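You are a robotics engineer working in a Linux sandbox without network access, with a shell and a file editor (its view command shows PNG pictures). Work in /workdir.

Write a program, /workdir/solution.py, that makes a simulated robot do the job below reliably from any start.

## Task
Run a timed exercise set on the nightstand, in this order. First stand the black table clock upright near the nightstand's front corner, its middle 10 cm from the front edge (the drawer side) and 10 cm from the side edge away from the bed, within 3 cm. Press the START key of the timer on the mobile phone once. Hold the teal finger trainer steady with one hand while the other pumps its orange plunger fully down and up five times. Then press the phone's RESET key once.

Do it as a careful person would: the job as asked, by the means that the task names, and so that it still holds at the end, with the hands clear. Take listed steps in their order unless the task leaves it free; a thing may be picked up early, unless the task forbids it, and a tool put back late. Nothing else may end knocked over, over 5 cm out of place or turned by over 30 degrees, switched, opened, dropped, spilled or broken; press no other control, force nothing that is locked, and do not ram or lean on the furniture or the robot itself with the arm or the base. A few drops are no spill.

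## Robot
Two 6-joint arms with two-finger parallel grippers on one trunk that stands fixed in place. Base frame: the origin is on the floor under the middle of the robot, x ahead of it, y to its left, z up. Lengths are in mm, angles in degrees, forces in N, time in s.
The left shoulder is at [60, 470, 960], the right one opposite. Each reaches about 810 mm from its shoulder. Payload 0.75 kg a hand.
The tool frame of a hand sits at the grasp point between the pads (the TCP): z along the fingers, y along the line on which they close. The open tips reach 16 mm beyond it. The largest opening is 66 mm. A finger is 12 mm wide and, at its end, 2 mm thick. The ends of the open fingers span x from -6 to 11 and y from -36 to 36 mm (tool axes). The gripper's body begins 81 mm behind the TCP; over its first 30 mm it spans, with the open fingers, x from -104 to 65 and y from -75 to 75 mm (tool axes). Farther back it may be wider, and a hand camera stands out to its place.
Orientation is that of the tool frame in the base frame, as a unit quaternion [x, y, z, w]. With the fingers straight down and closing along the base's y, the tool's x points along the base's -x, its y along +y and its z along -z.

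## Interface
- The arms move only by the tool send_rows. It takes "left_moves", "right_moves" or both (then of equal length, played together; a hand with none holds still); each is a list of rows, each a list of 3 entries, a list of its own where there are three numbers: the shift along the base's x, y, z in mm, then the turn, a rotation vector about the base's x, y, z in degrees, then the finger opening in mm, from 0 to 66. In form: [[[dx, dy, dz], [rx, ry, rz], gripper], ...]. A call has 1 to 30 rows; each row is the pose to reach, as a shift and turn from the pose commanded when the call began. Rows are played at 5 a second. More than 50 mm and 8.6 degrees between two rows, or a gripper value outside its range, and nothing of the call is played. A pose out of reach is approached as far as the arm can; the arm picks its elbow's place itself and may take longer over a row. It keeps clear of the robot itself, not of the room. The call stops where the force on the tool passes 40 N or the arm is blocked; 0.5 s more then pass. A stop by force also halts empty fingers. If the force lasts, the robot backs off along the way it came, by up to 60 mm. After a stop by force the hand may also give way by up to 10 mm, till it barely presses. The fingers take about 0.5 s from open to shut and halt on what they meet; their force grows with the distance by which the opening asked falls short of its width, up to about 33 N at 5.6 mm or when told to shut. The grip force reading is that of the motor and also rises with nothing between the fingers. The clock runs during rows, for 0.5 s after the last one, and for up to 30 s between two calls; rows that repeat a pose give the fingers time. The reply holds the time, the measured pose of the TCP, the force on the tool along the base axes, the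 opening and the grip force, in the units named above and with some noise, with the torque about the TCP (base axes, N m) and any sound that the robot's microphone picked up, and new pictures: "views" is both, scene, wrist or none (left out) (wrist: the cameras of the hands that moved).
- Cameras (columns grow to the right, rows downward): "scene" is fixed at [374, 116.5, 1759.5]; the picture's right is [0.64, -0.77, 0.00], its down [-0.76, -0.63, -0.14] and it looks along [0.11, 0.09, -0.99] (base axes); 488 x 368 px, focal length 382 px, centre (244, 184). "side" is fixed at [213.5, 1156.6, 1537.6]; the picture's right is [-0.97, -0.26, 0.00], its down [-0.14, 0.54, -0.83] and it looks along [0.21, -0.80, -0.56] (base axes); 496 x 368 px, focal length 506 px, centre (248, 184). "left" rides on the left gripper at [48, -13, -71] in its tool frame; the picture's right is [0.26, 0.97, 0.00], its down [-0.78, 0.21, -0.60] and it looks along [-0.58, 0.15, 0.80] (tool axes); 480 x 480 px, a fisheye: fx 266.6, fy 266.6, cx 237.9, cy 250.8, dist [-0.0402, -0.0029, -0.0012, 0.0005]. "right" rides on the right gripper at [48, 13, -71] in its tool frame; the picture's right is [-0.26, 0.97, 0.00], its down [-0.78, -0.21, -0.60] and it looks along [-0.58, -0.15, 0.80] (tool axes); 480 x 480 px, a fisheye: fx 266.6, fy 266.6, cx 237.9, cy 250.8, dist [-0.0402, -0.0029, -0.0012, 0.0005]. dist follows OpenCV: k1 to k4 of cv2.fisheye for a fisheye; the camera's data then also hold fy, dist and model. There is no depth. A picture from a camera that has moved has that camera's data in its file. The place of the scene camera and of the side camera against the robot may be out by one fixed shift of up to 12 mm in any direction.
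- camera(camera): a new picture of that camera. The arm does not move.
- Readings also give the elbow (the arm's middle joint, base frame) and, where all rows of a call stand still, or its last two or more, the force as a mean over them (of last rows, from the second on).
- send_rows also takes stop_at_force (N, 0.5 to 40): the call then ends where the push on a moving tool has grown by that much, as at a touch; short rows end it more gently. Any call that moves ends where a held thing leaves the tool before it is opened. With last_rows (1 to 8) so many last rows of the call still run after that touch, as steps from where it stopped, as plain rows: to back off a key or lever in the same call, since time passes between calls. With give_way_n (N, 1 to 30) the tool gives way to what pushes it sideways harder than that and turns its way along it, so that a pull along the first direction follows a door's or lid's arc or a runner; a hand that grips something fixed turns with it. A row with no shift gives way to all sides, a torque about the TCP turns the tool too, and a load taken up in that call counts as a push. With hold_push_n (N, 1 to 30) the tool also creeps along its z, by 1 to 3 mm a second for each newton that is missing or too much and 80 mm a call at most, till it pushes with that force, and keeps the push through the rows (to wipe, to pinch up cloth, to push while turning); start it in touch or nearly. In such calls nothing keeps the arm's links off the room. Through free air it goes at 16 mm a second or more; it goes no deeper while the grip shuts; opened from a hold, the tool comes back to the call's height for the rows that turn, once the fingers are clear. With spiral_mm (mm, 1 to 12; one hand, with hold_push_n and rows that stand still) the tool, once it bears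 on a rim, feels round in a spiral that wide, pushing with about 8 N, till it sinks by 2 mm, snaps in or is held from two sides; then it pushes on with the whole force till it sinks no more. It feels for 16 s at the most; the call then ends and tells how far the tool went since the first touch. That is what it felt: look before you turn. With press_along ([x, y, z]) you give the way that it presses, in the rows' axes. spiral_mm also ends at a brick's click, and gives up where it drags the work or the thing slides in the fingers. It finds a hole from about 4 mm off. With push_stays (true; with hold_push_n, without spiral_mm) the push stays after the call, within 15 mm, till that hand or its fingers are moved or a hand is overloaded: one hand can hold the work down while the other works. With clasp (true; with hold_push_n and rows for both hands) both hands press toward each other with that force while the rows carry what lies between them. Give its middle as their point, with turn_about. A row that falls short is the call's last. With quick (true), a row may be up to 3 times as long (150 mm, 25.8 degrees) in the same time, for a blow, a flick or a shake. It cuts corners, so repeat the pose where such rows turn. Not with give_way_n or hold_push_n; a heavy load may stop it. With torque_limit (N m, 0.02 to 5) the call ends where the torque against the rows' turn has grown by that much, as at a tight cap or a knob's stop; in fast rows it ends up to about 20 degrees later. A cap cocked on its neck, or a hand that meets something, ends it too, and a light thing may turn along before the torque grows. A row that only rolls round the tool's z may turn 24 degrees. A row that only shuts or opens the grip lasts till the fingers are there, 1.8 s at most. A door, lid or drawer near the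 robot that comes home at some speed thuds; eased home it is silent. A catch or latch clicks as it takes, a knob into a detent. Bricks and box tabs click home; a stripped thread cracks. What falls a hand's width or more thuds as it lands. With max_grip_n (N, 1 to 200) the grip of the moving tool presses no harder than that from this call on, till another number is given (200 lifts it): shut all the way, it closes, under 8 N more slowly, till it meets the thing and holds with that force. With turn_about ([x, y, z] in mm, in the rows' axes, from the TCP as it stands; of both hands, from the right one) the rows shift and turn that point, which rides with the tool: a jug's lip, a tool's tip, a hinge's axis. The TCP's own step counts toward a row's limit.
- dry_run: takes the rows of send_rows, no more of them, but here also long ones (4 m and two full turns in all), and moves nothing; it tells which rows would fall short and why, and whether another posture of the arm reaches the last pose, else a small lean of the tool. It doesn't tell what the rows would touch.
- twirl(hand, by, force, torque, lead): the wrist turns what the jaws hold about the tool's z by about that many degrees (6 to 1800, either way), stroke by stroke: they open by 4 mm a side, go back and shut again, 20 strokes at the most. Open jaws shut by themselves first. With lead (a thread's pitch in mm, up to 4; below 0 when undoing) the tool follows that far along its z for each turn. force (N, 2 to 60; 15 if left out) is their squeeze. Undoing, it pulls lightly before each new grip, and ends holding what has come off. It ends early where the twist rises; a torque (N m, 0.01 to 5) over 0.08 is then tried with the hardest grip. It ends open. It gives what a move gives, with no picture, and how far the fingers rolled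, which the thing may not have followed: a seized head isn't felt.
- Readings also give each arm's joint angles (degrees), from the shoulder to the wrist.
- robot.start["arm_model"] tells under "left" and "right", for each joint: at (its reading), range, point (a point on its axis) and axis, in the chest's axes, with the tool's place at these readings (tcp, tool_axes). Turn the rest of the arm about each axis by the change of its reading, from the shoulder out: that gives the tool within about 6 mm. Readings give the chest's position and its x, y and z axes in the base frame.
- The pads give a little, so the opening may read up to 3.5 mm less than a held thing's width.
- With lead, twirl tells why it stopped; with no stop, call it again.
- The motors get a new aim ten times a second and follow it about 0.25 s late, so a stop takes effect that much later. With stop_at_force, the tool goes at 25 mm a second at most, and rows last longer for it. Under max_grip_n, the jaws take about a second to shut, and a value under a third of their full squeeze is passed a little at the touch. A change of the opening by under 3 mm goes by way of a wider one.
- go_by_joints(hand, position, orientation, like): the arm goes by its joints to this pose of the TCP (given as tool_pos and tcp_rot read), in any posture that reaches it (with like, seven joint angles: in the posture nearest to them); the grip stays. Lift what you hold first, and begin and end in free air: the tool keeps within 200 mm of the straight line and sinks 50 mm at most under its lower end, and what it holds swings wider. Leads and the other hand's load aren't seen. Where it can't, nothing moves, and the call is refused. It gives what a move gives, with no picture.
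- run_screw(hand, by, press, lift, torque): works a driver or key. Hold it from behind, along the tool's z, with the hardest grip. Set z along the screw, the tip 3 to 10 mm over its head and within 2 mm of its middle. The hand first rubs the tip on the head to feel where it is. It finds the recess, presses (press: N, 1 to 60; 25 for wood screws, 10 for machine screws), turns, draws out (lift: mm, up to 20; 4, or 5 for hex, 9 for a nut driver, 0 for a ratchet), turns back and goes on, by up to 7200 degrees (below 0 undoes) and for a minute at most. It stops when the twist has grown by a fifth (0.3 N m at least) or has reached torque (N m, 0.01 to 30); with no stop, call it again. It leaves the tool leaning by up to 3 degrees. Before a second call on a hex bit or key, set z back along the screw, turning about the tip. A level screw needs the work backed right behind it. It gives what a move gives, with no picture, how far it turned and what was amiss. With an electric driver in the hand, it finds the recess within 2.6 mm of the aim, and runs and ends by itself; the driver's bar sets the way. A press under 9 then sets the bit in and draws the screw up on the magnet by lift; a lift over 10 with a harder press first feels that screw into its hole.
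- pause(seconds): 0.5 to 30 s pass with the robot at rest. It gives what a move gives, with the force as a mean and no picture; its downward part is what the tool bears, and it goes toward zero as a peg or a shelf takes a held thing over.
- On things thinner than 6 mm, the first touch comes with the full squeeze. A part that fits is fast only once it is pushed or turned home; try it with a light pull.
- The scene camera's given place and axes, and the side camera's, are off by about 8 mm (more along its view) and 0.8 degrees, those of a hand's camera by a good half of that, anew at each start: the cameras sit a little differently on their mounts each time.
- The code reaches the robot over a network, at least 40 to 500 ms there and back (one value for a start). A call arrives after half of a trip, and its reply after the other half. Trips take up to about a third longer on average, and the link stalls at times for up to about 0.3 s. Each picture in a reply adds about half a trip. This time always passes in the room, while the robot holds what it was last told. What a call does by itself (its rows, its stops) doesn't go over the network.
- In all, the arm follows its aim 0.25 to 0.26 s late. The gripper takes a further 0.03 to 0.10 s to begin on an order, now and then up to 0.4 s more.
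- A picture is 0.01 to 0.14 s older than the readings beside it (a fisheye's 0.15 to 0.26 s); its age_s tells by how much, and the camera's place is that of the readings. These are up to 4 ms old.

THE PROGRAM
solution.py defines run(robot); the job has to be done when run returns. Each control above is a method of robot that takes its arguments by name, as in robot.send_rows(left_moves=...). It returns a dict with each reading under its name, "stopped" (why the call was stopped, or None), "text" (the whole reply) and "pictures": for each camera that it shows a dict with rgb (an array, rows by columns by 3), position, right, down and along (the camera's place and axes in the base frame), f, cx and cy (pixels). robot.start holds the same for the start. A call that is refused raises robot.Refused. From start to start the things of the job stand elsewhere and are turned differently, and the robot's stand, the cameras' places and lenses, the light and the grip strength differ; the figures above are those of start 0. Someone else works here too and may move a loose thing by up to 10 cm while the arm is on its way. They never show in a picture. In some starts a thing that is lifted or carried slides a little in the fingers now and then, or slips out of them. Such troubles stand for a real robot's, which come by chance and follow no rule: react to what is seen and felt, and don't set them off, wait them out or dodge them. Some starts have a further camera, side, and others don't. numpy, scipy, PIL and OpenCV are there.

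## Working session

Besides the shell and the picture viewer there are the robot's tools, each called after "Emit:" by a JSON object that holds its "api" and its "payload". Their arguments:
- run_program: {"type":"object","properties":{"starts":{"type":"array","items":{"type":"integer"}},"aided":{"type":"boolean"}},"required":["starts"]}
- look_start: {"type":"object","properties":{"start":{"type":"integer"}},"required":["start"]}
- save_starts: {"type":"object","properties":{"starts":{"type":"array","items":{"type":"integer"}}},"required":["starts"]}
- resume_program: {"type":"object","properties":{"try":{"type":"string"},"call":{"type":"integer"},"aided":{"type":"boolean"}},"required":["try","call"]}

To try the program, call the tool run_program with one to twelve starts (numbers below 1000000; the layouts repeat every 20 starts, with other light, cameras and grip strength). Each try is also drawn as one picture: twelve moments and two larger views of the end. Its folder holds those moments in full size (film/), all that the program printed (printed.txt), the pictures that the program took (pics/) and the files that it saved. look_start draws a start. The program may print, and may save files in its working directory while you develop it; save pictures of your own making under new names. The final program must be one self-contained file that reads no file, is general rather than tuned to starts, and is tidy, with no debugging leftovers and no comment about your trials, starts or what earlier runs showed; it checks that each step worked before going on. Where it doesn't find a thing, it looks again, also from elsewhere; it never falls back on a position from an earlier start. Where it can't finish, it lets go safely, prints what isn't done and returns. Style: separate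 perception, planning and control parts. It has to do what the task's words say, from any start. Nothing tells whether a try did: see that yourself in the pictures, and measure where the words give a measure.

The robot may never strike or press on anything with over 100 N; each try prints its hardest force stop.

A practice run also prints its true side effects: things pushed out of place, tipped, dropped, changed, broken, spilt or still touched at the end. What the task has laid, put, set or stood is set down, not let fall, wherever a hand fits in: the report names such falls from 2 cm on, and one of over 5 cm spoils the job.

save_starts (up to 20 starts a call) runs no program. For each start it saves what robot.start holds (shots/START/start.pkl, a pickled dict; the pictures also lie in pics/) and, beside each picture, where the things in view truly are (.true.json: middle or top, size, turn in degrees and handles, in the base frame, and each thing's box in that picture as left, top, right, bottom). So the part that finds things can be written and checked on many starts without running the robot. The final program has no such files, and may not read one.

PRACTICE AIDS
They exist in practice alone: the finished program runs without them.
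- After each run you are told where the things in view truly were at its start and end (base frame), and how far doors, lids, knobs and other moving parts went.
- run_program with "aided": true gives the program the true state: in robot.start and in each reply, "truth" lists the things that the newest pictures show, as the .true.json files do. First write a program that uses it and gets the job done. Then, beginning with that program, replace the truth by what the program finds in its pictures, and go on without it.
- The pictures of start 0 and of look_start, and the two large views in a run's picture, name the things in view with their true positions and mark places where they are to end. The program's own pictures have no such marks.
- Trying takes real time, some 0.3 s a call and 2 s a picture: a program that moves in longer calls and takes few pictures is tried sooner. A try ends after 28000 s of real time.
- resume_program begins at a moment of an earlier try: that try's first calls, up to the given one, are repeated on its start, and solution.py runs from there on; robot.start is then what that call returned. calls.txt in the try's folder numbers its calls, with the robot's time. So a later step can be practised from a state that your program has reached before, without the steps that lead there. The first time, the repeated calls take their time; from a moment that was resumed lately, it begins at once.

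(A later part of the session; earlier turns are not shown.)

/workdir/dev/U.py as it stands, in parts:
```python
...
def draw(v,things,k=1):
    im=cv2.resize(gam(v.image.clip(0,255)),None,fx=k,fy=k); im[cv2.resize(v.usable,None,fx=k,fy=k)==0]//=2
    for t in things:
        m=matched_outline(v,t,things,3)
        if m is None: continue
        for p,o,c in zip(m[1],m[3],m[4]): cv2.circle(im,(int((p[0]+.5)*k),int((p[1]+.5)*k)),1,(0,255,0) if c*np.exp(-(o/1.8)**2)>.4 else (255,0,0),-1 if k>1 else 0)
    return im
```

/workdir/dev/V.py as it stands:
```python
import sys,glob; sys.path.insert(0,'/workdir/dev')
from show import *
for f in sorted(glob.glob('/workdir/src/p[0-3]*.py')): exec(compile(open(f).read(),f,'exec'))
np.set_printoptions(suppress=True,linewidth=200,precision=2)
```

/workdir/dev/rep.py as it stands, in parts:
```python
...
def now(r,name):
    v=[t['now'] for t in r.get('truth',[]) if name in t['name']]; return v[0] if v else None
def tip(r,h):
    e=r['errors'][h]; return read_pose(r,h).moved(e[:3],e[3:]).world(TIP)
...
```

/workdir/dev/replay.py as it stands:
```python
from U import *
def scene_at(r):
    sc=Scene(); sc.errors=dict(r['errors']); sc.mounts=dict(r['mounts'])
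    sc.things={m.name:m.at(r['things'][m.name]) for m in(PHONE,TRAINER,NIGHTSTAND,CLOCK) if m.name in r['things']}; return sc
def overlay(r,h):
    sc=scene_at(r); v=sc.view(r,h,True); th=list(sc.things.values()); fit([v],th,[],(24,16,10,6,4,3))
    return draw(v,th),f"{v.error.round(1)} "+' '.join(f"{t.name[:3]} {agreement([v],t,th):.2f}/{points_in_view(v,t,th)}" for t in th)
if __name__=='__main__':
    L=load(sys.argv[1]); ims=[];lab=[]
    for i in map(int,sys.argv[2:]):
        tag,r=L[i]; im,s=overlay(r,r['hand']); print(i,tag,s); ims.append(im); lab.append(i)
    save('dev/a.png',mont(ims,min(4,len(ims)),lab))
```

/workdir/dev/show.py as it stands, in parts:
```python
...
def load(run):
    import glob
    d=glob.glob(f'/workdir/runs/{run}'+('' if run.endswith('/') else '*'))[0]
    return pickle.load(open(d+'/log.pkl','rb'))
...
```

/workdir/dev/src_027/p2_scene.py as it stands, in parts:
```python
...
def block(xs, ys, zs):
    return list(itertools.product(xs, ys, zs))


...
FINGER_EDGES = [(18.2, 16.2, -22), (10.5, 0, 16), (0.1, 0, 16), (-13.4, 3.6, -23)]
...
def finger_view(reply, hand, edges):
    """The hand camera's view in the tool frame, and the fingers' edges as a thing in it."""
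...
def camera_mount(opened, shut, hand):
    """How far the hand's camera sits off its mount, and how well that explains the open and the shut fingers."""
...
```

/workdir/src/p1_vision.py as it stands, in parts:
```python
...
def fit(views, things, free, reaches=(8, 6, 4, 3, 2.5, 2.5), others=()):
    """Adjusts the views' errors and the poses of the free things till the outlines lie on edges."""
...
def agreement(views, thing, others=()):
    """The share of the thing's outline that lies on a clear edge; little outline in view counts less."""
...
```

```bash
cd /workdir && cat src/p0_head.py src/p1_vision.py
```

```text
"""Runs a timed exercise set on a nightstand with a two-armed robot.

Lengths are in mm, angles in degrees, forces in N.
"""
import contextlib
import functools
import itertools

import cv2
import numpy as np
from scipy.spatial import ConvexHull
from scipy.spatial.distance import cdist
from scipy.spatial.transform import Rotation

HANDS = ('left', 'right')
UP = np.array([0., 0., 1.])
TOP_HEIGHT = 735.
FISHEYE_RADIUS = 275
WORK_AREA = (520., 80.)
SEEN = 0.4


class Failure(Exception):
    """A step of the job cannot be done."""


def unit(vectors):
    return vectors / (np.linalg.norm(vectors, axis=-1, keepdims=True) + 1e-12)


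def rotation(vector):
    return cv2.Rodrigues(np.radians(np.asarray(vector, float)))[0]


def turn_between(old, new):
    return Rotation.from_matrix(new @ old.T).as_rotvec(degrees=True)


def yawed(angle):
    return rotation((0, 0, angle))


def wrapped(angle, period=360):
    return (angle + period / 2) % period - period / 2


class Pose:
    """A place and the three axes (as columns) of a frame."""

    def __init__(self, position, axes):
        self.position, self.axes = np.array(position, float), axes

    def world(self, points):
        return np.asarray(points, float) @ self.axes.T + self.position

    def local(self, points):
        return (np.asarray(points, float) - self.position) @ self.axes

    def moved(self, shift, turn=(0, 0, 0)):
        return Pose(self.position + shift, rotation(turn) @ self.axes)

    def to(self, other):
        """The shift and the turn that lead from this pose to the other."""
        return other.position - self.position, turn_between(self.axes, other.axes)

    def line_to(self, other, count):
        """That many evenly spaced poses on the way to the other, which is the last of them."""
        shift, turn = self.to(other)
        return [self.moved(shift * k / count, turn * k / count) for k in range(1, count + 1)]


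# =============================================================================
# Perception: pictures, and outline models fitted to them
# =============================================================================

# Ways in which the inside of an outline differs from its surroundings, as weights on R, G, B.
CONTRASTS = {
    'bright': [(.33, .33, .33)],
    'dark': [(-.33, -.33, -.33)],
    'screen': [(-.25, .2, .7)],
    'teal': [(-1.4, 1.2, .4)],
    'orange': [(1., -.35, -.35), (.15, .1, .05)],
    'lacquer': [(-.45, -.45, -.45), (.25, .25, .25)],
    'tabletop': [(-.33, -.33, -.33), (-.6, -1., 2.2)],
}
DIRECTIONS = 16


class Part:
    """A piece of a thing: a convex 'solid', a flat 'patch' or an open 'line'.

    Corners of patches and lines run counter-clockwise as seen. A 'slab' is a patch of which only
    those edges count that the camera sees from the inner side."""

    def __init__(self, kind, corners, contrast=None):
        self.kind, self.corners, self.contrast = kind, np.array(corners, float), contrast
        if kind == 'solid':
            self.faces = np.unique(ConvexHull(self.corners).equations.round(3), axis=0)
        else:
            self.normal = unit(np.cross(self.corners, np.roll(self.corners, -1, 0)).sum(0))

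    def rim(self, eye):
        """The outline seen from eye as a counter-clockwise path; None if it is turned away."""
        rays = self.corners - eye
        along = unit(rays.mean(0))
        if self.kind == 'line':
            return self.corners
        if self.kind != 'solid':
            return np.vstack([self.corners, self.corners[:1]]) if along @ self.normal < -0.2 else None
        if (rays @ along).min() < 1:
            return None
        across = unit(np.cross(along, np.eye(3)[np.argmin(abs(along))]))
        seen = rays @ np.stack([across, np.cross(across, along)], 1) / (rays @ along)[:, None]
        order = cv2.convexHull(np.float32(1000 * seen), returnPoints=False).ravel()
        return self.corners[[*order, order[0]]]

    def distance(self, points):
        """How far the points lie outside this solid, at the least."""
        return (points @ self.faces[:, :3].T + self.faces[:, 3]).max(-1)

    def hides(self, points, eye):
        """Which of the points lie behind or in this solid, seen from eye."""
        height = points @ self.faces[:, :3].T + self.faces[:, 3] + 0.7
        rate = (eye - points) @ self.faces[:, :3].T
        crossing = -height / np.where(abs(rate) < 1e-9, 1e-9, rate)
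        enter = np.where(rate < 0, crossing, 0).max(1).clip(0)
        return enter < np.where(rate >= 0, crossing, 1).min(1)


class Thing:
    """A model standing on the tabletop; pose is its x, y and turn."""

    def __init__(self, name, parts, pose=(0, 0, 0), symmetry=360):
        self.name, self.parts, self.symmetry = name, parts, symmetry
        self.pose = np.array(pose, float)

    def at(self, pose):
        return Thing(self.name, self.parts, pose, self.symmetry)

    def world(self, points):
        return np.asarray(points, float) @ yawed(self.pose[2]).T + (*self.pose[:2], TOP_HEIGHT)

    def local(self, points):
        return (np.asarray(points, float) - (*self.pose[:2], TOP_HEIGHT)) @ yawed(self.pose[2])


class View:
    """A picture and its camera.

    error (shift, then turn about pivot) corrects the camera's pose; it is believed to lie within
    doubt of expected."""

    def __init__(self, picture, position, axes, pivot, expected, doubt):
        self.image = cv2.GaussianBlur(np.float32(picture['rgb']), (0, 0), 0.6)
        self.level = cv2.GaussianBlur(self.image.mean(2), (0, 0), 4) + 20
        self.focal, self.centre = picture['f'], np.array([picture['cx'], picture['cy']])
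        self.distortion = picture['dist'] if picture.get('model') == 'fisheye' else None
        self.position, self.axes, self.pivot = position, axes, pivot
        self.expected, self.doubt = np.array(expected, float), np.array(doubt, float)
        self.error = self.expected.copy()
        self.usable = np.zeros(self.level.shape, np.uint8)
        self.usable[3:-3, 3:-3] = 1
        if self.distortion is not None:
            rows, columns = np.indices(self.level.shape)
            self.usable[np.hypot(columns - self.centre[0], rows - self.centre[1]) > FISHEYE_RADIUS] = 0

    def pose(self, error=None):
        error = self.error if error is None else error
        turn = rotation(error[3:])
        return self.pivot + error[:3] + turn @ (self.position - self.pivot), turn @ self.axes

    def project(self, points, error=None):
        position, axes = self.pose(error)
        ray = (points - position) @ axes
        if self.distortion is None:
            return ray[..., :2] / np.maximum(ray[..., 2:], 1) * self.focal + self.centre
        radius = np.hypot(ray[..., 0], ray[..., 1]) + 1e-9
        angle = np.arctan2(radius, ray[..., 2])
        bend = np.polyval([*self.distortion[::-1], 1], np.minimum(angle, 1.5) ** 2)
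        return ray[..., :2] * (self.focal * angle * bend / radius)[..., None] + self.centre

    def index(self, pixels):
        rows, columns = self.level.shape
        return (pixels[..., 1] + .5).clip(0, rows - 1).astype(int), (pixels[..., 0] + .5).clip(0, columns - 1).astype(int)

    def colours(self, pixels):
        return cv2.remap(self.image, np.float32(pixels), None, cv2.INTER_LINEAR, borderMode=cv2.BORDER_REPLICATE)

    def blank(self, points, margin):
        """Leave out the part of the picture that the hull of these points covers."""
        position, axes = self.pose()
        points = points[(points - position) @ axes[:, 2] > -10]
        if len(points):
            hull = cv2.convexHull(self.project(points).clip(-2000, 2000).astype(np.int32))
            cv2.fillConvexPoly(self.usable, hull, 0)
            cv2.polylines(self.usable, [hull], True, 0, 2 * margin)

    def edge_map(self, contrast, spread):
        """Per direction, how clear an edge of this contrast lies within spread pixels (0 to 255)."""
        maps = np.zeros((DIRECTIONS, *self.level.shape), np.uint8)
        for weights in CONTRASTS[contrast]:
            feature = cv2.GaussianBlur(self.image @ np.float32(weights), (0, 0), 0.7)
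            dx, dy = (-cv2.Sobel(feature, cv2.CV_32F, *order) / 3 / self.level for order in ((1, 0), (0, 1)))
            size = np.hypot(dx, dy) + 1e-6
            clear = 255 * clarity(size) * self.usable
            for k, angle in enumerate(np.arange(DIRECTIONS) * 2 * np.pi / DIRECTIONS):
                cosine = np.maximum((dx * float(np.cos(angle)) + dy * float(np.sin(angle))) / size, 0)
                maps[k] = np.maximum(maps[k], clear * np.square(np.square(np.square(cosine))))
        disc = cv2.getStructuringElement(cv2.MORPH_ELLIPSE, (2 * spread + 1,) * 2)
        maps = np.array([cv2.GaussianBlur(cv2.dilate(layer, disc), (0, 0), spread / 2) for layer in maps])
        maps[:, self.usable == 0] = 77
        return maps


def clarity(step):
    """Maps a colour step, relative to the local brightness, to 0..1."""
    return step ** 2 / (step ** 2 + 0.17 ** 2)


def outline(view, thing, others=(), spacing=4):
    """Unhidden points on the thing's outlines, their tangents (its own frame) and contrasts."""
    eye = view.pose()[0]
    own_eye = thing.local(eye)
    points, tangents, contrasts = [np.zeros((0, 3))], [np.zeros((0, 3))], []
    for part in thing.parts:
        rim = part.rim(own_eye) if part.contrast else None
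        if rim is None:
            continue
        sides = np.diff(rim, axis=0)
        ends = np.cumsum(np.linalg.norm(sides, axis=1))
        step = max(spacing * np.linalg.norm(rim.mean(0) - own_eye) / view.focal, ends[-1] / 200)
        run = np.arange(step / 2, ends[-1], step)
        side = np.searchsorted(ends, run)
        tangent = unit(sides[side])
        point = rim[side] + sides[side] - tangent * (ends[side] - run)[:, None]
        shown = np.ones(len(run), bool)
        if part.kind == 'slab':
            shown = ((own_eye - point) * np.cross(tangent, part.normal)).sum(1) < 30
        for solid in thing.parts:
            if solid is not part and solid.kind == 'solid':
                shown &= ~solid.hides(point, own_eye)
        for other in others:
            for solid in other.parts:
                if other.name != thing.name and solid.kind == 'solid':
                    shown &= ~solid.hides(other.local(thing.world(point)), other.local(eye))
        points.append(point[shown])
        tangents.append(tangent[shown])
        contrasts += [part.contrast] * int(shown.sum())
    return np.concatenate(points), np.concatenate(tangents), np.array(contrasts, str)


def in_picture(view, points, tangents):
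    """Pixels of outline points, and the outward normals there."""
    pixels = view.project(points)
    along = unit(view.project(points + 0.1 * tangents) - pixels)
    return pixels, np.stack([-along[..., 1], along[..., 0]], -1)


def nearest_edges(view, pixels, normals, contrasts, reach):
    """For each pixel, the offset along its normal of the best edge within reach, and its clarity."""
    offsets = np.arange(-reach - 1.5, reach + 1.6, 0.5)
    lines = pixels[:, None] + normals[:, None] * offsets[:, None]
    along = normals[:, None, ::-1] * (1, -1)
    profile = sum(view.colours(lines + k * along) for k in (-1.5, 0, 1.5)) / 3
    step = (profile[:, :-4] - profile[:, 4:]) * 1.3 / view.level[view.index(pixels)][:, None, None]
    response = np.zeros(step.shape[:2])
    for contrast in set(contrasts):
        chosen = contrasts == contrast
        response[chosen] = (step[chosen] @ np.transpose(CONTRASTS[contrast])).max(2)
    before, peak, after = response[:, :-2], response[:, 1:-1], response[:, 2:]
    offsets = offsets[3:-3]
    clear = clarity(peak) * (peak > np.maximum(before, 0)) * (peak >= after) * view.usable[view.index(lines[:, 3:-3])]
    best = (clear * np.sqrt(abs(peak)) ** 0.5 * np.exp(-(offsets / reach) ** 2)).argmax(1)
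    pick = np.arange(len(best)), best
    bend = np.maximum(2 * peak[pick] - before[pick] - after[pick], 1e-6)
    return offsets[best] + (0.25 * (after[pick] - before[pick]) / bend).clip(-.25, .25), clear[pick]


def matched_outline(view, thing, others, reach):
    """The usable outline points (own frame), their pixels and normals, edge offsets and clarities."""
    points, tangents, contrasts = outline(view, thing, others)
    pixels, normals = in_picture(view, thing.world(points), tangents @ yawed(thing.pose[2]).T)
    shown = view.usable[view.index(pixels)] > 0
    if shown.sum() < 4:
        return None
    edges = nearest_edges(view, pixels[shown], normals[shown], contrasts[shown], reach)
    return points[shown], pixels[shown], normals[shown], *edges


def fit(views, things, free, reaches=(8, 6, 4, 3, 2.5, 2.5), others=()):
    """Adjusts the views' errors and the poses of the free things till the outlines lie on edges."""
    size = 6 * len(views) + 3 * len(free)
    for reach in reaches:
        rows, offsets, clarities = [np.zeros((0, size))], [[]], [[]]
        for v, view in enumerate(views):
            for thing in things:
                match = matched_outline(view, thing, [*things, *others], reach)
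                if match is None:
                    continue
                points, pixels, normals, offset, clear = match
                moved = {6 * v + k: view.project(thing.world(points), view.error + 0.01 * np.eye(6)[k]) for k in range(6)}
                for k in range(3 if thing in free else 0):
                    nudged = thing.at(thing.pose + 0.01 * np.eye(3)[k])
                    moved[6 * len(views) + 3 * free.index(thing) + k] = view.project(nudged.world(points))
                rows.append(np.zeros((len(points), size)))
                for column, shifted in moved.items():
                    rows[-1][:, column] = ((shifted - pixels) * normals).sum(1) / 0.01
                offsets.append(offset)
                clarities.append(clear)
        rows, offsets, clarities = map(np.concatenate, (rows, offsets, clarities))
        stiffness = np.concatenate([view.doubt for view in views] + [[30., 30., 20.]] * len(free)) ** -2.
        pull = np.concatenate([view.expected - view.error for view in views] + [np.zeros(3 * len(free))])
        change, scale = np.zeros(size), reach / 3
        for _ in range(5):
            weights = clarities / (1 + ((offsets - rows @ change) / scale) ** 2) / (2 + 2 * scale ** 2)
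            change = np.linalg.solve(rows.T * weights @ rows + np.diag(stiffness), rows.T * weights @ offsets + stiffness * pull)
        for v, view in enumerate(views):
            view.error = view.error + change[6 * v:6 * v + 6]
        for thing, step in zip(free, change[6 * len(views):].reshape(-1, 3)):
            thing.pose = thing.pose + step


def agreement(views, thing, others=()):
    """The share of the thing's outline that lies on a clear edge; little outline in view counts less."""
    found, count = 0., 12
    for view in views:
        slack = max(1.8, 1.3 * view.focal / max(80, np.linalg.norm(view.pose()[0] - thing.world((0, 0, 30)))))
        match = matched_outline(view, thing, others, round(slack + 1))
        if match is not None:
            found += (match[4] * np.exp(-(match[3] / slack) ** 2)).sum()
            count += len(match[4])
    return found / count


def points_in_view(view, thing, others):
    return view.usable[view.index(view.project(thing.world(outline(view, thing, others)[0])))].sum()


def align(view, things):
    """Fits the view to the things as they stand, from several turns unless the first is good."""
    weights = [min(points_in_view(view, thing, things), 80) + 1 for thing in things]
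    results = []
    for turn in np.vstack([np.zeros(3), 4 * np.eye(3), -4 * np.eye(3)]):
        view.error = view.expected + np.r_[0, 0, 0, turn]
        fit([view], things, [], (24, 16, 10, 6, 4))
        results.append((np.average([agreement([view], thing, things) for thing in things], weights=weights), view.error))
        if results[-1][0] > 0.5:
            break
    view.error = max(results, key=lambda result: result[0])[1]


def candidates(views, thing, middle, radius, turns, step, count):
    """The most promising distinct poses of the thing within radius of middle."""
    tiles = int(np.ceil(radius / 70))
    centres = (np.arange(tiles) * 2 + 1 - tiles) * radius / tiles
    within = np.arange(-radius / tiles + step / 2, radius / tiles, step)
    grid = np.stack(np.meshgrid(within, within, [0.]), -1).reshape(-1, 3)
    poses, scores, edge_map = [], [], functools.lru_cache(None)(View.edge_map)
    for x, y, turn in itertools.product(centres, centres, turns):
        guess = thing.at((middle[0] + x, middle[1] + y, turn))
        total, used = np.zeros(len(grid)), 4
        for view in views:
            distance = np.linalg.norm(view.pose()[0] - guess.world((0, 0, 0)))
            spread = 2 ** int(np.clip(np.round(np.log2(0.6 * step * view.focal / distance)), 1, 3))
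            points, tangents, contrasts = outline(view, guess, spacing=9)
            points, tangents = guess.world(points), tangents @ yawed(turn).T
            normals = in_picture(view, points, tangents)[1]
            direction = np.round(np.arctan2(normals[:, 1], normals[:, 0]) * DIRECTIONS / 2 / np.pi).astype(int)
            for contrast in set(contrasts):
                chosen = contrasts == contrast
                rows, columns = view.index(view.project(points[chosen] + grid[:, None]))
                total += edge_map(view, contrast, spread)[direction[chosen] % DIRECTIONS, rows, columns].sum(1)
            used += len(points)
        poses.append(guess.pose + grid)
        scores.append(total / used)
    poses, scores, best = np.concatenate(poses), np.concatenate(scores), []
    for _ in range(count):
        best.append(poses[scores.argmax()])
        close = np.linalg.norm(poses[:, :2] - best[-1][:2], axis=1) < 2 * step
        scores[close & (abs(wrapped(poses[:, 2] - best[-1][2], thing.symmetry)) < 25)] = -1
    return best


def best_fit(views, thing, poses, others=(), reaches=(10, 7, 5, 3, 2.5, 2.5)):
    """Fits from each pose and keeps the best: returns the placed thing and its agreement."""
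    initial, results = [view.error for view in views], []
    for pose in poses:
        guess = thing.at(pose)
        fit(views, [guess, *others], [guess], reaches)
        results.append((agreement(views, guess, others), guess, [view.error for view in views]))
        for view, error in zip(views, initial):
            view.error = error
    score, guess, errors = max(results, key=lambda result: result[0])
    for view, error in zip(views, errors):
        view.error = error
    return guess, score
```

```bash
cd /workdir && cat src/p2_scene.py
```

```text
# =============================================================================
# Perception: the things on the nightstand, and where they and the hands are
# =============================================================================

def oblong(length, width, radius=0., middle=(0, 0)):
    angles = np.radians(np.linspace(0, 90, 4 if radius else 1))
    corner = np.stack([length / 2 + radius * (np.cos(angles) - 1), width / 2 + radius * (np.sin(angles) - 1)], 1)
    return np.vstack([corner, corner[::-1] * (-1, 1), -corner, corner[::-1] * (1, -1)]) + middle


def circle(radius, stop=345):
    angles = np.radians(np.arange(0, stop + 1, 15))
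    return radius * np.stack([np.cos(angles), np.sin(angles)], 1)


def level(shape, *heights):
    return [(x, y, z) for z in heights for x, y in shape]


def upright(shape, *depths):
    return [(x, y, z) for y in depths for x, z in shape]


def block(xs, ys, zs):
    return list(itertools.product(xs, ys, zs))


def filled(corners, steps=5):
    """The corners and points on all the lines between them."""
    corners, share = np.asarray(corners, float), np.linspace(0, 1, steps)[:, None, None, None]
    return np.unique((corners[:, None] * share + corners * (1 - share)).reshape(-1, 3).round(1), axis=0)


# The nightstand's x runs along its front edge toward the bed, its y toward the drawer side.
TOP_SIZE = np.array([621., 541.])
NIGHTSTAND = Thing('nightstand', [Part('slab', level(oblong(*TOP_SIZE), 0), 'tabletop')], symmetry=180)

SCREEN_MIDDLE = np.array([-5., 0., 9.5])
KEYS = {'START': np.array([52.7, -14.1, 10.5]), 'RESET': np.array([52.7, 14.1, 10.5])}
BAR_END = np.array([31., -14.2, 9.5])  # on the timer's bar, dark only while the time is full
PHONE = Thing('phone', [Part('patch', level(oblong(94.9, 54.9), 0) + SCREEN_MIDDLE, 'screen'),
                        *(Part('patch', level(oblong(11.3, 22.3), -0.5) + key, 'bright') for key in KEYS.values()),
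                        Part('solid', level(oblong(134, 67), 0, 9))])

TRAINER_TOP, PLUNGER_TOP, PLUNGER_TRAVEL = 34., 64., 15.
TRAINER = Thing('trainer', [Part('solid', level(oblong(73.6, 93.3, 7), 7.5, 28.5) + level(oblong(62.5, 82.2, 1.5), 34), 'teal'),
                            Part('solid', level(circle(21.9), 57, 61.6), 'orange')], symmetry=180)

CLOCK_HEIGHT = 133.
CLOCK_ARCH = [*circle(41.5, 180) + (0, 90.8), (-41.5, 18.2), (41.5, 18.2)]
CLOCK = Thing('clock', [Part('solid', level(oblong(90.8, 57, 3), 1, 18.2), 'bright'),
                        Part('solid', upright(CLOCK_ARCH, -22.9, 22.9), 'lacquer')], symmetry=180)

# One finger in the tool frame, with y counted outward from its pad.
FINGER_EDGES = [(18.2, 16.2, -22), (10.5, 0, 16), (0.1, 0, 16), (-13.4, 3.6, -23)]
FINGER_SHAPES = [[(10.5, 0, 16), (0, 0, 16), (-26, 0, -60), (-26, 30, -60), (22, 23, -38), (22, 0, -38)],
                 block((10, 33), (0, 30), (-47, -60)) + block((-26, 25), (0, 32), (-78,))]
# The rest of a hand: rail, hand camera, camera bracket and motor.
BODY_SHAPES = [block((-28, 38), (-75, 75), (-81, -111)), block((35, 66), (-30, 30), (-56, -105)),
               block((-104, -28), (-25, 25), (-81, -140)), block((-35, 35), (-32, 32), (-111, -215))]


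def finger(points, gap, side):
    return (np.asarray(points, float) + (0, gap / 2, 0)) * (1, side, 1)


def finger_shapes(gap):
    return [finger(shape, gap, side) for shape in FINGER_SHAPES for side in (-1, 1)]


def camera_pose(picture):
    axes = Rotation.from_matrix(np.stack([picture['right'], picture['down'], picture['along']], 1))
    return np.array(picture['position'], float), axes.as_matrix()


def read_pose(reply, hand):
    return Pose(np.array(reply[hand + '_tool_pos'], float), Rotation.from_quat(reply[hand + '_tcp_rot']).as_matrix())


def finger_view(reply, hand, edges):
    """The hand camera's view in the tool frame, and the fingers' edges as a thing in it."""
    picture, tool, gap = reply['pictures'][hand], read_pose(reply, hand), reply[hand + '_finger_gap']
    position, axes = camera_pose(picture)
    position = tool.local(position) + TOP_HEIGHT * UP
    view = View(picture, position, tool.axes.T @ axes, position, np.zeros(6), [4, 4, 4, .3, .3, .3])
    return view, Thing('fingers', [Part('line', finger(edges, gap, side)[::side], 'dark') for side in (-1, 1)])


def camera_mount(opened, shut, hand):
    """How far the hand's camera sits off its mount, and how well that explains the open and the shut fingers."""
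    view, fingers = finger_view(opened, hand, FINGER_EDGES)
    shut_view, shut_fingers = finger_view(shut, hand, FINGER_EDGES[:2])
    results = []
    for shift in block(*[(-6, 0, 6)] * 3):
        view.error = np.r_[shift, 0., 0., 0.]
        fit([view], [fingers], [], (12, 8, 5, 3, 2.5, 2.5))
        shut_view.error = view.error
        results.append((view.error, np.sqrt(agreement([view], fingers) * agreement([shut_view], shut_fingers))))
    mount, score = max(results, key=lambda result: result[1])
    shut_view.error, shut_view.expected, shut_view.doubt = mount, mount, shut_view.doubt / 4
    fit([shut_view], [shut_fingers], [], (3, 2.5))
    return shut_view.error, score


def search(views, model, middle, radius, turns, others=(), step=12):
    """The best placing of the model within radius of middle, and its agreement with the views."""
    return best_fit(views, model, candidates(views, model, middle, radius, turns, step, 4), others)


def align_on_phone(views):
    """Finds the phone's lit screen in each view, and shifts the views till they agree on its place."""
    phones, scores = zip(*(search([view], PHONE, WORK_AREA, 280, range(0, 180, 12)) for view in views))
    places, trust = np.array([phone.pose[:2] for phone in phones]), np.where(np.array(scores) > SEEN, scores, 0)
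    backed = (np.linalg.norm(places[:, None] - places, axis=2) < 90) * trust
    chosen = np.argmax(backed.sum(1) + [0.1 / view.doubt[3] for view in views] * (trust > 0))
    best = phones[chosen]
    for view, phone, backing in zip(views, phones, backed[chosen]):
        turn = yawed(wrapped(best.pose[2] - phone.pose[2], 180))
        pivot = best.world(SCREEN_MIDDLE) + turn @ (view.pivot + view.error[:3] - phone.world(SCREEN_MIDDLE))
        aligned = np.r_[pivot - view.pivot, turn_between(np.eye(3), turn @ rotation(view.error[3:]))]
        view.error = aligned if backing else view.expected.copy()
    return best_fit(views, PHONE, [best.pose, (*best.world(2 * SCREEN_MIDDLE)[:2], best.pose[2] + 180)])[0]


def find_all(views):
    things = [align_on_phone(views)]
    for model, radius, turns in ((TRAINER, 280, range(0, 180, 15)), (NIGHTSTAND, 210, range(13, 78, 4)),
                                 (CLOCK, 350, range(0, 180, 15))):
        things.append(search(views, model, things[0].pose, radius, turns, things)[0])
        fit(views, things, things, (6, 4, 3))
    return things


def share_seen(views, thing, things):
    """The agreement in the two views that show the thing best."""
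    return np.mean(sorted(agreement([view], thing, things) for view in views)[-2:])


def is_missing(view, thing, things):
    """Whether a loose thing should be in plain view and is not."""
    plain = thing.name != 'nightstand' and points_in_view(view, thing, things) > 60
    return plain and agreement([view], thing, things) < 0.2


def has_moved(view, thing, others):
    """Whether the thing fits the view badly, or clearly better somewhere else."""
    score = agreement([view], thing, others)
    if not 0.25 < score < 0.6:
        return score <= 0.25
    rival, rival_score = search([view], thing, thing.pose, 110, thing.pose[2] + np.array([-12, 0, 12]), others, step=7)
    return rival_score > score + 0.08 and np.linalg.norm(rival.pose[:2] - thing.pose[:2]) > 5


def bar_is_full(view, phone):
    """Whether the timer's bar reaches its end; None if that spot is hidden or washed out."""
    patch = np.stack(np.meshgrid(np.arange(-3.5, 3.6, .5), np.arange(-3, 3.1, .5), [0]), -1)[:, :, 0]
    pixels = view.project(phone.world(BAR_END + patch))
    if not view.usable[view.index(pixels)].all():
        return None
    red = view.colours(pixels)[..., 0]
    if np.percentile(red.min(0), 25) < 0.7 * red.max():
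        return True
    return False if red.min() < 245 else None


class Scene:
    """Where the things are, and how far each hand truly lies from its readings."""

    def __init__(self):
        self.things = {}
        self.mounts = {hand: np.zeros(6) for hand in HANDS}
        self.errors = {hand: np.zeros(6) for hand in HANDS}

    def true_pose(self, reading, hand):
        return reading.moved(self.errors[hand][:3], self.errors[hand][3:])

    def reading_for(self, pose, hand):
        return pose.moved(-self.errors[hand][:3], -self.errors[hand][3:])

    def view(self, reply, camera, tracking=False):
        """The camera's picture with the hands left out. In tracking, a hand's error changes little."""
        picture = reply['pictures'][camera]
        position, axes = camera_pose(picture)
        if camera in HANDS:
            tool, mount = read_pose(reply, camera), self.mounts[camera]
            belief = (self.errors[camera], [5, 5, 5, 2, 2, 2]) if tracking else (np.zeros(6), [6, 6, 6, 3, 3, 3])
            view = View(picture, position + tool.axes @ mount[:3], rotation(tool.axes @ mount[3:]) @ axes, tool.position, *belief)
        else:
            view = View(picture, position, axes, position, np.zeros(6), [9, 9, 11, .6, .6, .6])
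        for hand in HANDS:
            shapes, tool = finger_shapes(reply[hand + '_finger_gap']), read_pose(reply, hand)
            if hand == camera:
                tool = tool.moved(view.error[:3], view.error[3:])
            else:
                shapes, tool = shapes + BODY_SHAPES, self.true_pose(tool, hand)
            for shape in shapes:
                view.blank(tool.world(filled(shape)), 4)
        return view

    def survey(self, replies):
        """Finds all things afresh in the cameras' replies. Returns the names of those not seen."""
        views = {camera: self.view(reply, camera) for camera, reply in replies.items()}
        things = find_all(list(views.values()))
        self.things = {thing.name: thing for thing in things if share_seen(views.values(), thing, things) > SEEN}
        for hand in HANDS:
            self.errors[hand] = views[hand].error
        return [thing.name for thing in things if thing.name not in self.things]

    def track(self, reply, hand, name):
        """Refines the hand's error and the named thing's place; False if things are not as known."""
        view = self.view(reply, hand, tracking=True)
        things = {thing.name: thing.at(thing.pose) for thing in self.things.values()}
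        wanted, others = things[name], [thing for thing in things.values() if thing.name != name]
        align(view, [wanted, *others])
        fit([view], [wanted, *others], [wanted], (10, 6, 4, 3, 2.5))
        error = view.error
        if any(is_missing(view, thing, things.values()) for thing in others) or has_moved(view, wanted, others):
            return False
        self.things, self.errors[hand] = things, error
        return True

    def timer_is_full(self, reply, hand):
        """Reads the timer's bar in a picture in which the phone has been tracked."""
        return bar_is_full(self.view(reply, hand, tracking=True), self.things['phone'])
```

```bash
cd /workdir && cat dev/U.py; cat dev/rep.py
```

```text
from V import *
MOUNTS=pickle.load(open('dev/mounts.pkl','rb'))
def mkview(p,r,c,mount=np.zeros(6)):
    pos,A=camera_pose(p)
    if c in('scene','side'): v=View(p,pos,A,pos,np.zeros(6),[9,9,11,.6,.6,.6])
    else:
        t=read_pose(r,c); R=t.axes
        v=View(p,pos+R@mount[:3],R@rotation(mount[3:])@R.T@A,t.position,np.zeros(6),[6,6,6,3,3,3])
        for s in finger_shapes(r[c+'_finger_gap']): v.blank(t.world(filled(s)),4)
    v.name=c
    return v
def truth_of(run):
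    T={}
    for tag,r in load(run):
        for t in r.get('truth',[]): T[t['name']]=t
    return T
def true_poses(T):
    f=lambda k:np.array((*T[k]['centre'][:2],T[k]['yaw']))
    top=np.array(T['nightstand top']['top'][:2])+np.array([.7071,-.7071])*158.9+np.array([.7071,.7071])*15.7
    return dict(nightstand=np.array((*top,45)),phone=f('mobile phone'),trainer=f('finger press trainer'),clock=f('table clock'))
def draw(v,things,k=1):
    im=cv2.resize(gam(v.image.clip(0,255)),None,fx=k,fy=k); im[cv2.resize(v.usable,None,fx=k,fy=k)==0]//=2
    for t in things:
        m=matched_outline(v,t,things,3)
        if m is None: continue
        for p,o,c in zip(m[1],m[3],m[4]): cv2.circle(im,(int((p[0]+.5)*k),int((p[1]+.5)*k)),1,(0,255,0) if c*np.exp(-(o/1.8)**2)>.4 else (255,0,0),-1 if k>1 else 0)
    return im
from replay import *
import re
def now(r,name):
    v=[t['now'] for t in r.get('truth',[]) if name in t['name']]; return v[0] if v else None
def tip(r,h):
    e=r['errors'][h]; return read_pose(r,h).moved(e[:3],e[3:]).world(TIP)
def report(run):
    L=load(run); out=[run]; first=None
    F=max((np.linalg.norm(r[h+'_contact_force']),t.split('/')[-2:]) for t,r in L for h in HANDS)
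    out.append(f"maxF {F[0]:.0f}@{F[1][0][:5]}")
    runs=[]
    for i,(t,r) in enumerate(L):
        if 'creep' in t:
            if 'creep' not in L[i-1][0]: runs.append([])
            runs[-1].append(i)
    for idx in runs:
        waits=[i for i in idx if 'wait' in L[i][0]]
        if not waits: out.append('\n  key: no wait'); continue
        ck=[i for i in idx if 'click' in str(L[i][1].get('heard'))]; j=idx[-1]+1
        while 'lift' in L[j+1][0]: j+=1
        n=sum(str(L[i][1].get('heard')).count('click') for i in idx); m=sum(str(L[i][1].get('heard')).count('click') for i in range(idx[-1]+1,j+1))
        r=L[ck[0] if ck else idx[-1]][1]; ph=PHONE.at(r['things']['phone']); p=ph.local(tip(r,'left')); key='START' if p[1]<0 else 'RESET'
        nudges=sum('swing' in L[i][0] for i in idx if i>waits[0])
        sc=scene_at(L[j][1]); ok=sc.track(L[j][1],'left','phone'); full=sc.timer_is_full(L[j][1],'left')
        if key=='START' and first is None: first=r['time']
        e=L[idx[-1]][1]
        out.append(f"\n  {key} clicks {n}+{m} park {tip(L[waits[0]-1][1],'left')[2]-746.5:.1f} at{(p-KEYS[key]-(0,0,1)).round(1)} {r['time']-L[waits[0]-1][1]['time']:.0f}s nudges {nudges} sunk {tip(r,'left')[2]-tip(e,'left')[2]:.1f} key {now(r,key.lower())}->{now(e,key.lower())} bar {full}{'' if ok else ' UNTRACKED'}")
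    P=[(t,r) for t,r in L if 'pump' in t]
    if P:
        seq=[now(r,'plunger') for t,r in P]
        out.append(f"\n  pump {' '.join('%g'%round(s,1) if s is not None else '%.0f'%tip(r,'left')[2] for s,(t,r) in zip(seq,P))} bottom {min(tip(r,'left')[2] for t,r in P):.1f} holdFz {min(r['right_contact_force'][2] for t,r in P):.0f}..{max(r['right_contact_force'][2] for t,r in P):.0f} z {tip(P[-1][1],'right')[2]:.0f} done {P[-1][1]['time']-(first or 0):.0f}s")
    for i,(t,r) in enumerate(L):
        if r.get('stopped') or 'out of reach' in r['text'] or (r.get('heard') and 'creep' not in t and 'press_key/lift' not in t): out.append(f"\n  ! {i} {t[-30:]} {str(r.get('stopped'))[:80]} {r.get('heard')} {'REACH' if 'out of reach' in r['text'] else ''}")
    print(*out)
if __name__=='__main__':
    for a in sys.argv[1:]:
        for d in sorted(glob.glob(f'runs/{a}*')): report(d[5:]+'/')
```

```bash
cd /workdir && cat > dev/theight.py <<'E'
from rep import *
rows=[]
for a in sys.argv[1:]:
  for d in sorted(glob.glob(f'runs/{a}*')):
    run=d[5:]+'/'; L=load(run)
    P=[(t,r) for t,r in L if 'pump' in t and now(r,'plunger')==15]
    C=[(t,r) for t,r in L if 'creep' in t and 'click' in str(r.get('heard'))]
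    H=[(t,r) for t,r in L if 'exercise/bear' in t]
    if not P: continue
    m=L[-1][1]['mounts']['left']
    o,s=L[2][1],L[3][1]
    mm,sc=camera_mount(o,s,'left')
    e=P[0][1]['errors']['left']
    print(run,'bottom %.1f'%(min(tip(r,'left')[2] for t,r in P)-784),'keys',' '.join('%.1f'%(tip(r,'left')[2]-746.5) for t,r in C),'hold %.1f'%(tip(H[-1][1],'right')[2]-769),'mount',m.round(1),'sc %.2f'%sc,'err',e.round(1))
E
cd /workdir && python dev/theight.py 028 029 030
```

```text
028_start12/ bottom -1.3 keys -0.4 -0.3 hold -0.2 mount [-0.4  3.  -6.8 -0.1 -0.2  0. ] sc 0.80 err [-0.6  4.  -0.1  0.3  3.4 -2. ]
028_start15/ bottom 0.6 keys -0.1 -0.1 hold 0.3 mount [-2.1  0.3 -2.8  0.1 -0.1 -0.4] sc 0.80 err [-0.3 -7.6 -0.3  1.1 -0.4 -1. ]
028_start21/ bottom -1.5 keys -1.0 -0.7 hold 0.2 mount [ 2.4  3.4  1.2 -0.1  0.1 -0. ] sc 0.80 err [-1.8 -1.  -5.7  1.5  1.7 -2.1]
028_start22/ bottom -0.4 keys -0.6 -0.2 hold 1.5 mount [-1.8 -1.7  0.5  0.1  0.2 -0.1] sc 0.77 err [ 0.3  1.4 -4.9  2.  -1.4 -3.1]
028_start23/ bottom 0.9 keys -0.3 -0.6 hold -0.8 mount [ 5.9  4.  -1.2  0.2  0.2 -0.4] sc 0.79 err [ 3.5  7.6 16.8 -3.8  6.2  6.6]
028_start24/ bottom -0.7 keys -0.2 -0.4 hold 0.9 mount [ 2.4 -2.  -6.6  0.1  0.1 -0.2] sc 0.80 err [ 1.8  1.  -1.6  0.3 -0.5 -1.8]
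028_start25/ bottom 0.1 keys -0.1 -0.2 hold -0.1 mount [-2.8 -1.5  0.3 -0.1  0.1  0.1] sc 0.80 err [-0.5  2.6  0.6 -1.1  0.8  2.3]
028_start26/ bottom 1.2 keys 0.1 0.4 hold 0.0 mount [ 1.5  1.4  1.4 -0.3  0.1  0.3] sc 0.76 err [ 0.1  0.2  1.7 -1.5  0.3  1.6]
028_start27/ bottom 0.5 keys -0.0 -0.5 hold 0.2 mount [ 1.2  8.1  1.4 -0.1  0.1 -0. ] sc 0.78 err [ 2.6  4.3  0.4 -0.7 -0.1 -1.2]
028_start28/ bottom -1.0 keys -0.4 -1.0 hold -0.3 mount [ 3.   0.4  3.1 -0.  -0.  -0. ] sc 0.78 err [-4.9  1.8 -3.   1.5  1.4 -1. ]
029_start29/ bottom -0.5 keys -0.5 -0.1 hold 0.7 mount [ 3.   3.9 -5.2 -0.1 -0.  -0. ] sc 0.77 err [ 6.1  6.2 -1.9  0.   0.3 -1. ]
029_start30/ bottom 0.5 keys -0.2 -0.3 hold -0.3 mount [ 5.5 -0.3 -4.4 -0.   0.1 -0. ] sc 0.75 err [ 1.3  5.3  2.9 -1.8  1.8  3.1]
029_start31/ bottom -0.4 keys -0.0 -0.2 hold 0.2 mount [ 3.9 -0.1 -1.8 -0.1  0.1  0.1] sc 0.75 err [-0.1  1.   1.7 -0.8  2.3  1.5]
029_start32/ bottom -1.0 keys -0.9 -0.8 hold -0.4 mount [-0.6  1.1 -0.7 -0.   0.1 -0.1] sc 0.77 err [ 2.4  9.  -2.2  2.4  2.  -1.2]
029_start33/ bottom 1.1 keys -0.1 -0.1 hold 0.0 mount [-3.2  2.1  4.1 -0.2  0.1  0.2] sc 0.79 err [-2.7 -1.1 -0.6  0.1 -0.8 -0. ]
029_start34/ bottom 0.4 keys -0.8 -0.0 hold -0.1 mount [ 0.  -0.7  6.   0.1  0.  -0.2] sc 0.79 err [-6.   9.9  5.9 -1.9  4.2  3.9]
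029_start35/ bottom -0.3 keys -0.3 -0.5 hold 0.9 mount [ 4.6  1.3 -2.   0.1  0.2 -0.3] sc 0.74 err [-4.6 -8.9 -3.5  1.6 -0.  -1. ]
029_start36/ bottom -0.8 keys -1.4 -0.6 hold 0.8 mount [-5.1  5.6 -0.9 -0.1  0.  -0.1] sc 0.81 err [10.5 17.9 -4.5  1.6  2.3 -0.4]
029_start37/ bottom 0.7 keys -0.0 0.0 hold -0.5 mount [ 4.4 -2.6 -7.3  0.4  0.1 -0.6] sc 0.73 err [-0.5  2.8  1.2 -1.2 -0.1 -2.2]
029_start38/ bottom 0.4 keys -1.3 -0.5 hold 1.0 mount [ 1.2 -0.9  7.5  0.3  0.2 -0.3] sc 0.74 err [11.5 -3.5  0.4 -0.3 -1.6  0.7]
029_start40/ bottom 0.6 keys -0.0 -0.3 hold -0.1 mount [ 3.5  1.7 -9.7  0.   0.  -0.2] sc 0.78 err [ 2.1  2.3 -0.8  1.6  1.  -0.1]
029_start43/ bottom 1.0 keys -0.5 0.0 hold 0.7 mount [  6.    1.1 -11.   -0.2  -0.1   0.1] sc 0.79 err [ 0.9  9.5  6.5 -5.4  4.6  6.3]
030_start15/ bottom -0.3 keys -0.1 -0.2 hold 0.8 mount [-2.1  0.2 -2.8  0.1 -0.1 -0.4] sc 0.78 err [-2.8 -6.4 -3.   1.2 -0.3 -0.5]
030_start24/ bottom -0.5 keys -0.1 -0.3 hold 0.9 mount [ 2.4 -2.  -6.6  0.1  0.1 -0.2] sc 0.80 err [ 2.  -0.5 -1.4  0.4 -0.6 -1.5]
030_start33/ bottom 0.8 keys -0.2 -0.1 hold 0.1 mount [-3.2  2.1  4.1 -0.2  0.1  0.2] sc 0.79 err [-1.4 -0.2 -1.4  0.2 -0.7  0.2]
030_start39/ bottom 0.5 keys 0.2 0.3 hold -0.8 mount [-0.9  1.8 -3.5  0.1  0.2 -0.3] sc 0.77 err [-5.1 -4.2 -4.9  4.8 -2.8 -6.4]
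030_start41/ bottom -1.1 keys -1.5 -0.6 hold -0.4 mount [-2.5  1.8  8.2 -0.1  0.2 -0. ] sc 0.81 err [-0.1  2.5 -5.8  2.3  1.6 -1.6]
030_start42/ bottom -0.9 keys -0.3 -0.2 hold -0.7 mount [ 7.4  2.5 -4.8  0.   0.1 -0.1] sc 0.78 err [-1.5  0.4 -5.1  1.9 -1.7 -3.8]
030_start44/ bottom -0.4 keys -0.4 -0.3 hold 0.9 mount [-5.   0.   4.9 -0.  -0.1 -0. ] sc 0.79 err [ 2.6 -2.7 -1.3  0.  -0.8 -1.3]
030_start45/ bottom 6.1 keys 4.2 hold 0.2 mount [ 1.7  1.9 -2.6 -0.2 -0.1  0.6] sc 0.61 err [ 0.   2.3  7.4 -1.3  1.6  2.4]
030_start46/ bottom 1.1 keys -0.1 0.2 hold -0.5 mount [-1.2  4.1  7.3  0.1  0.1 -0.4] sc 0.72 err [ 0.9 -1.9  2.8 -1.9  0.5  2.6]
030_start47/ bottom -0.0 keys -0.0 0.1 hold 0.8 mount [ 2.  -0.1 -9.3 -0.1 -0.   0. ] sc 0.78 err [ 3.7  9.8 -1.4  0.1 -0.4 -2. ]
```

```bash
cd /workdir && cat > dev/tmount.py <<'E'
from rep import *
run=sys.argv[1]; L=load(run); h=sys.argv[2] if len(sys.argv)>2 else 'left'
idx=[i for i,(t,r) in enumerate(L) if 'calibrate' in t and r.get('pictures') and r['hand']==h]
o,s=L[idx[0]][1],L[idx[1]][1]
view, fingers = finger_view(o, h, FINGER_EDGES)
sv, sf = finger_view(s, h, FINGER_EDGES[:2])
res=[]
for shift in block(*[(-12,-6,0,6,12)]*3):
    view.error=np.r_[shift,0.,0,0]
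    fit([view],[fingers],[],(12,8,5,3,2.5,2.5)); sv.error=view.error
    res.append((agreement([view],fingers),agreement([sv],sf),view.error,shift))
res.sort(key=lambda r:-r[0]*r[1])
seen=[]
for a,b,e,sh in res:
    if any(np.linalg.norm(e[:3]-q[:3])<1 for q in seen): continue
    seen.append(e); print('%.2f %.2f'%(a,b),e.round(1),sh)
    if len(seen)>5: break
m,sc=camera_mount(o,s,h); print(m.round(1),sc)
ims=[]
for e in (m,res[0][2]):
    view.error=sv.error=e
    ims.append(np.hstack([draw(view,[fingers],2)[380:900],draw(sv,[sf],2)[380:900]]))
cv2.imwrite('dev/a.png',np.vstack(ims)[...,::-1])
E
python dev/tmount.py 030_start45/
```

```text
0.76 0.74 [  3.6  -1.4 -10.5   0.1  -0.1  -0.2] (12, 0, -12)
0.78 0.48 [ 1.4  1.8 -2.7 -0.2 -0.1  0.6] (6, 0, 0)
0.70 0.29 [-2.8 -0.7  8.7  0.2 -0.1 -0.4] (-6, 0, 12)
0.34 0.44 [ 0.4 -3.8  2.3  0.1 -0.  -0. ] (0, -12, 6)
0.38 0.40 [-0.4 -2.9  4.1  0.1 -0.  -0. ] (0, -12, 0)
0.27 0.35 [-2.5  4.1  0.5 -0.  -0.  -0. ] (-6, 6, -12)
[ 1.7  1.9 -2.6 -0.2 -0.1  0.6] 0.611319388802785
```

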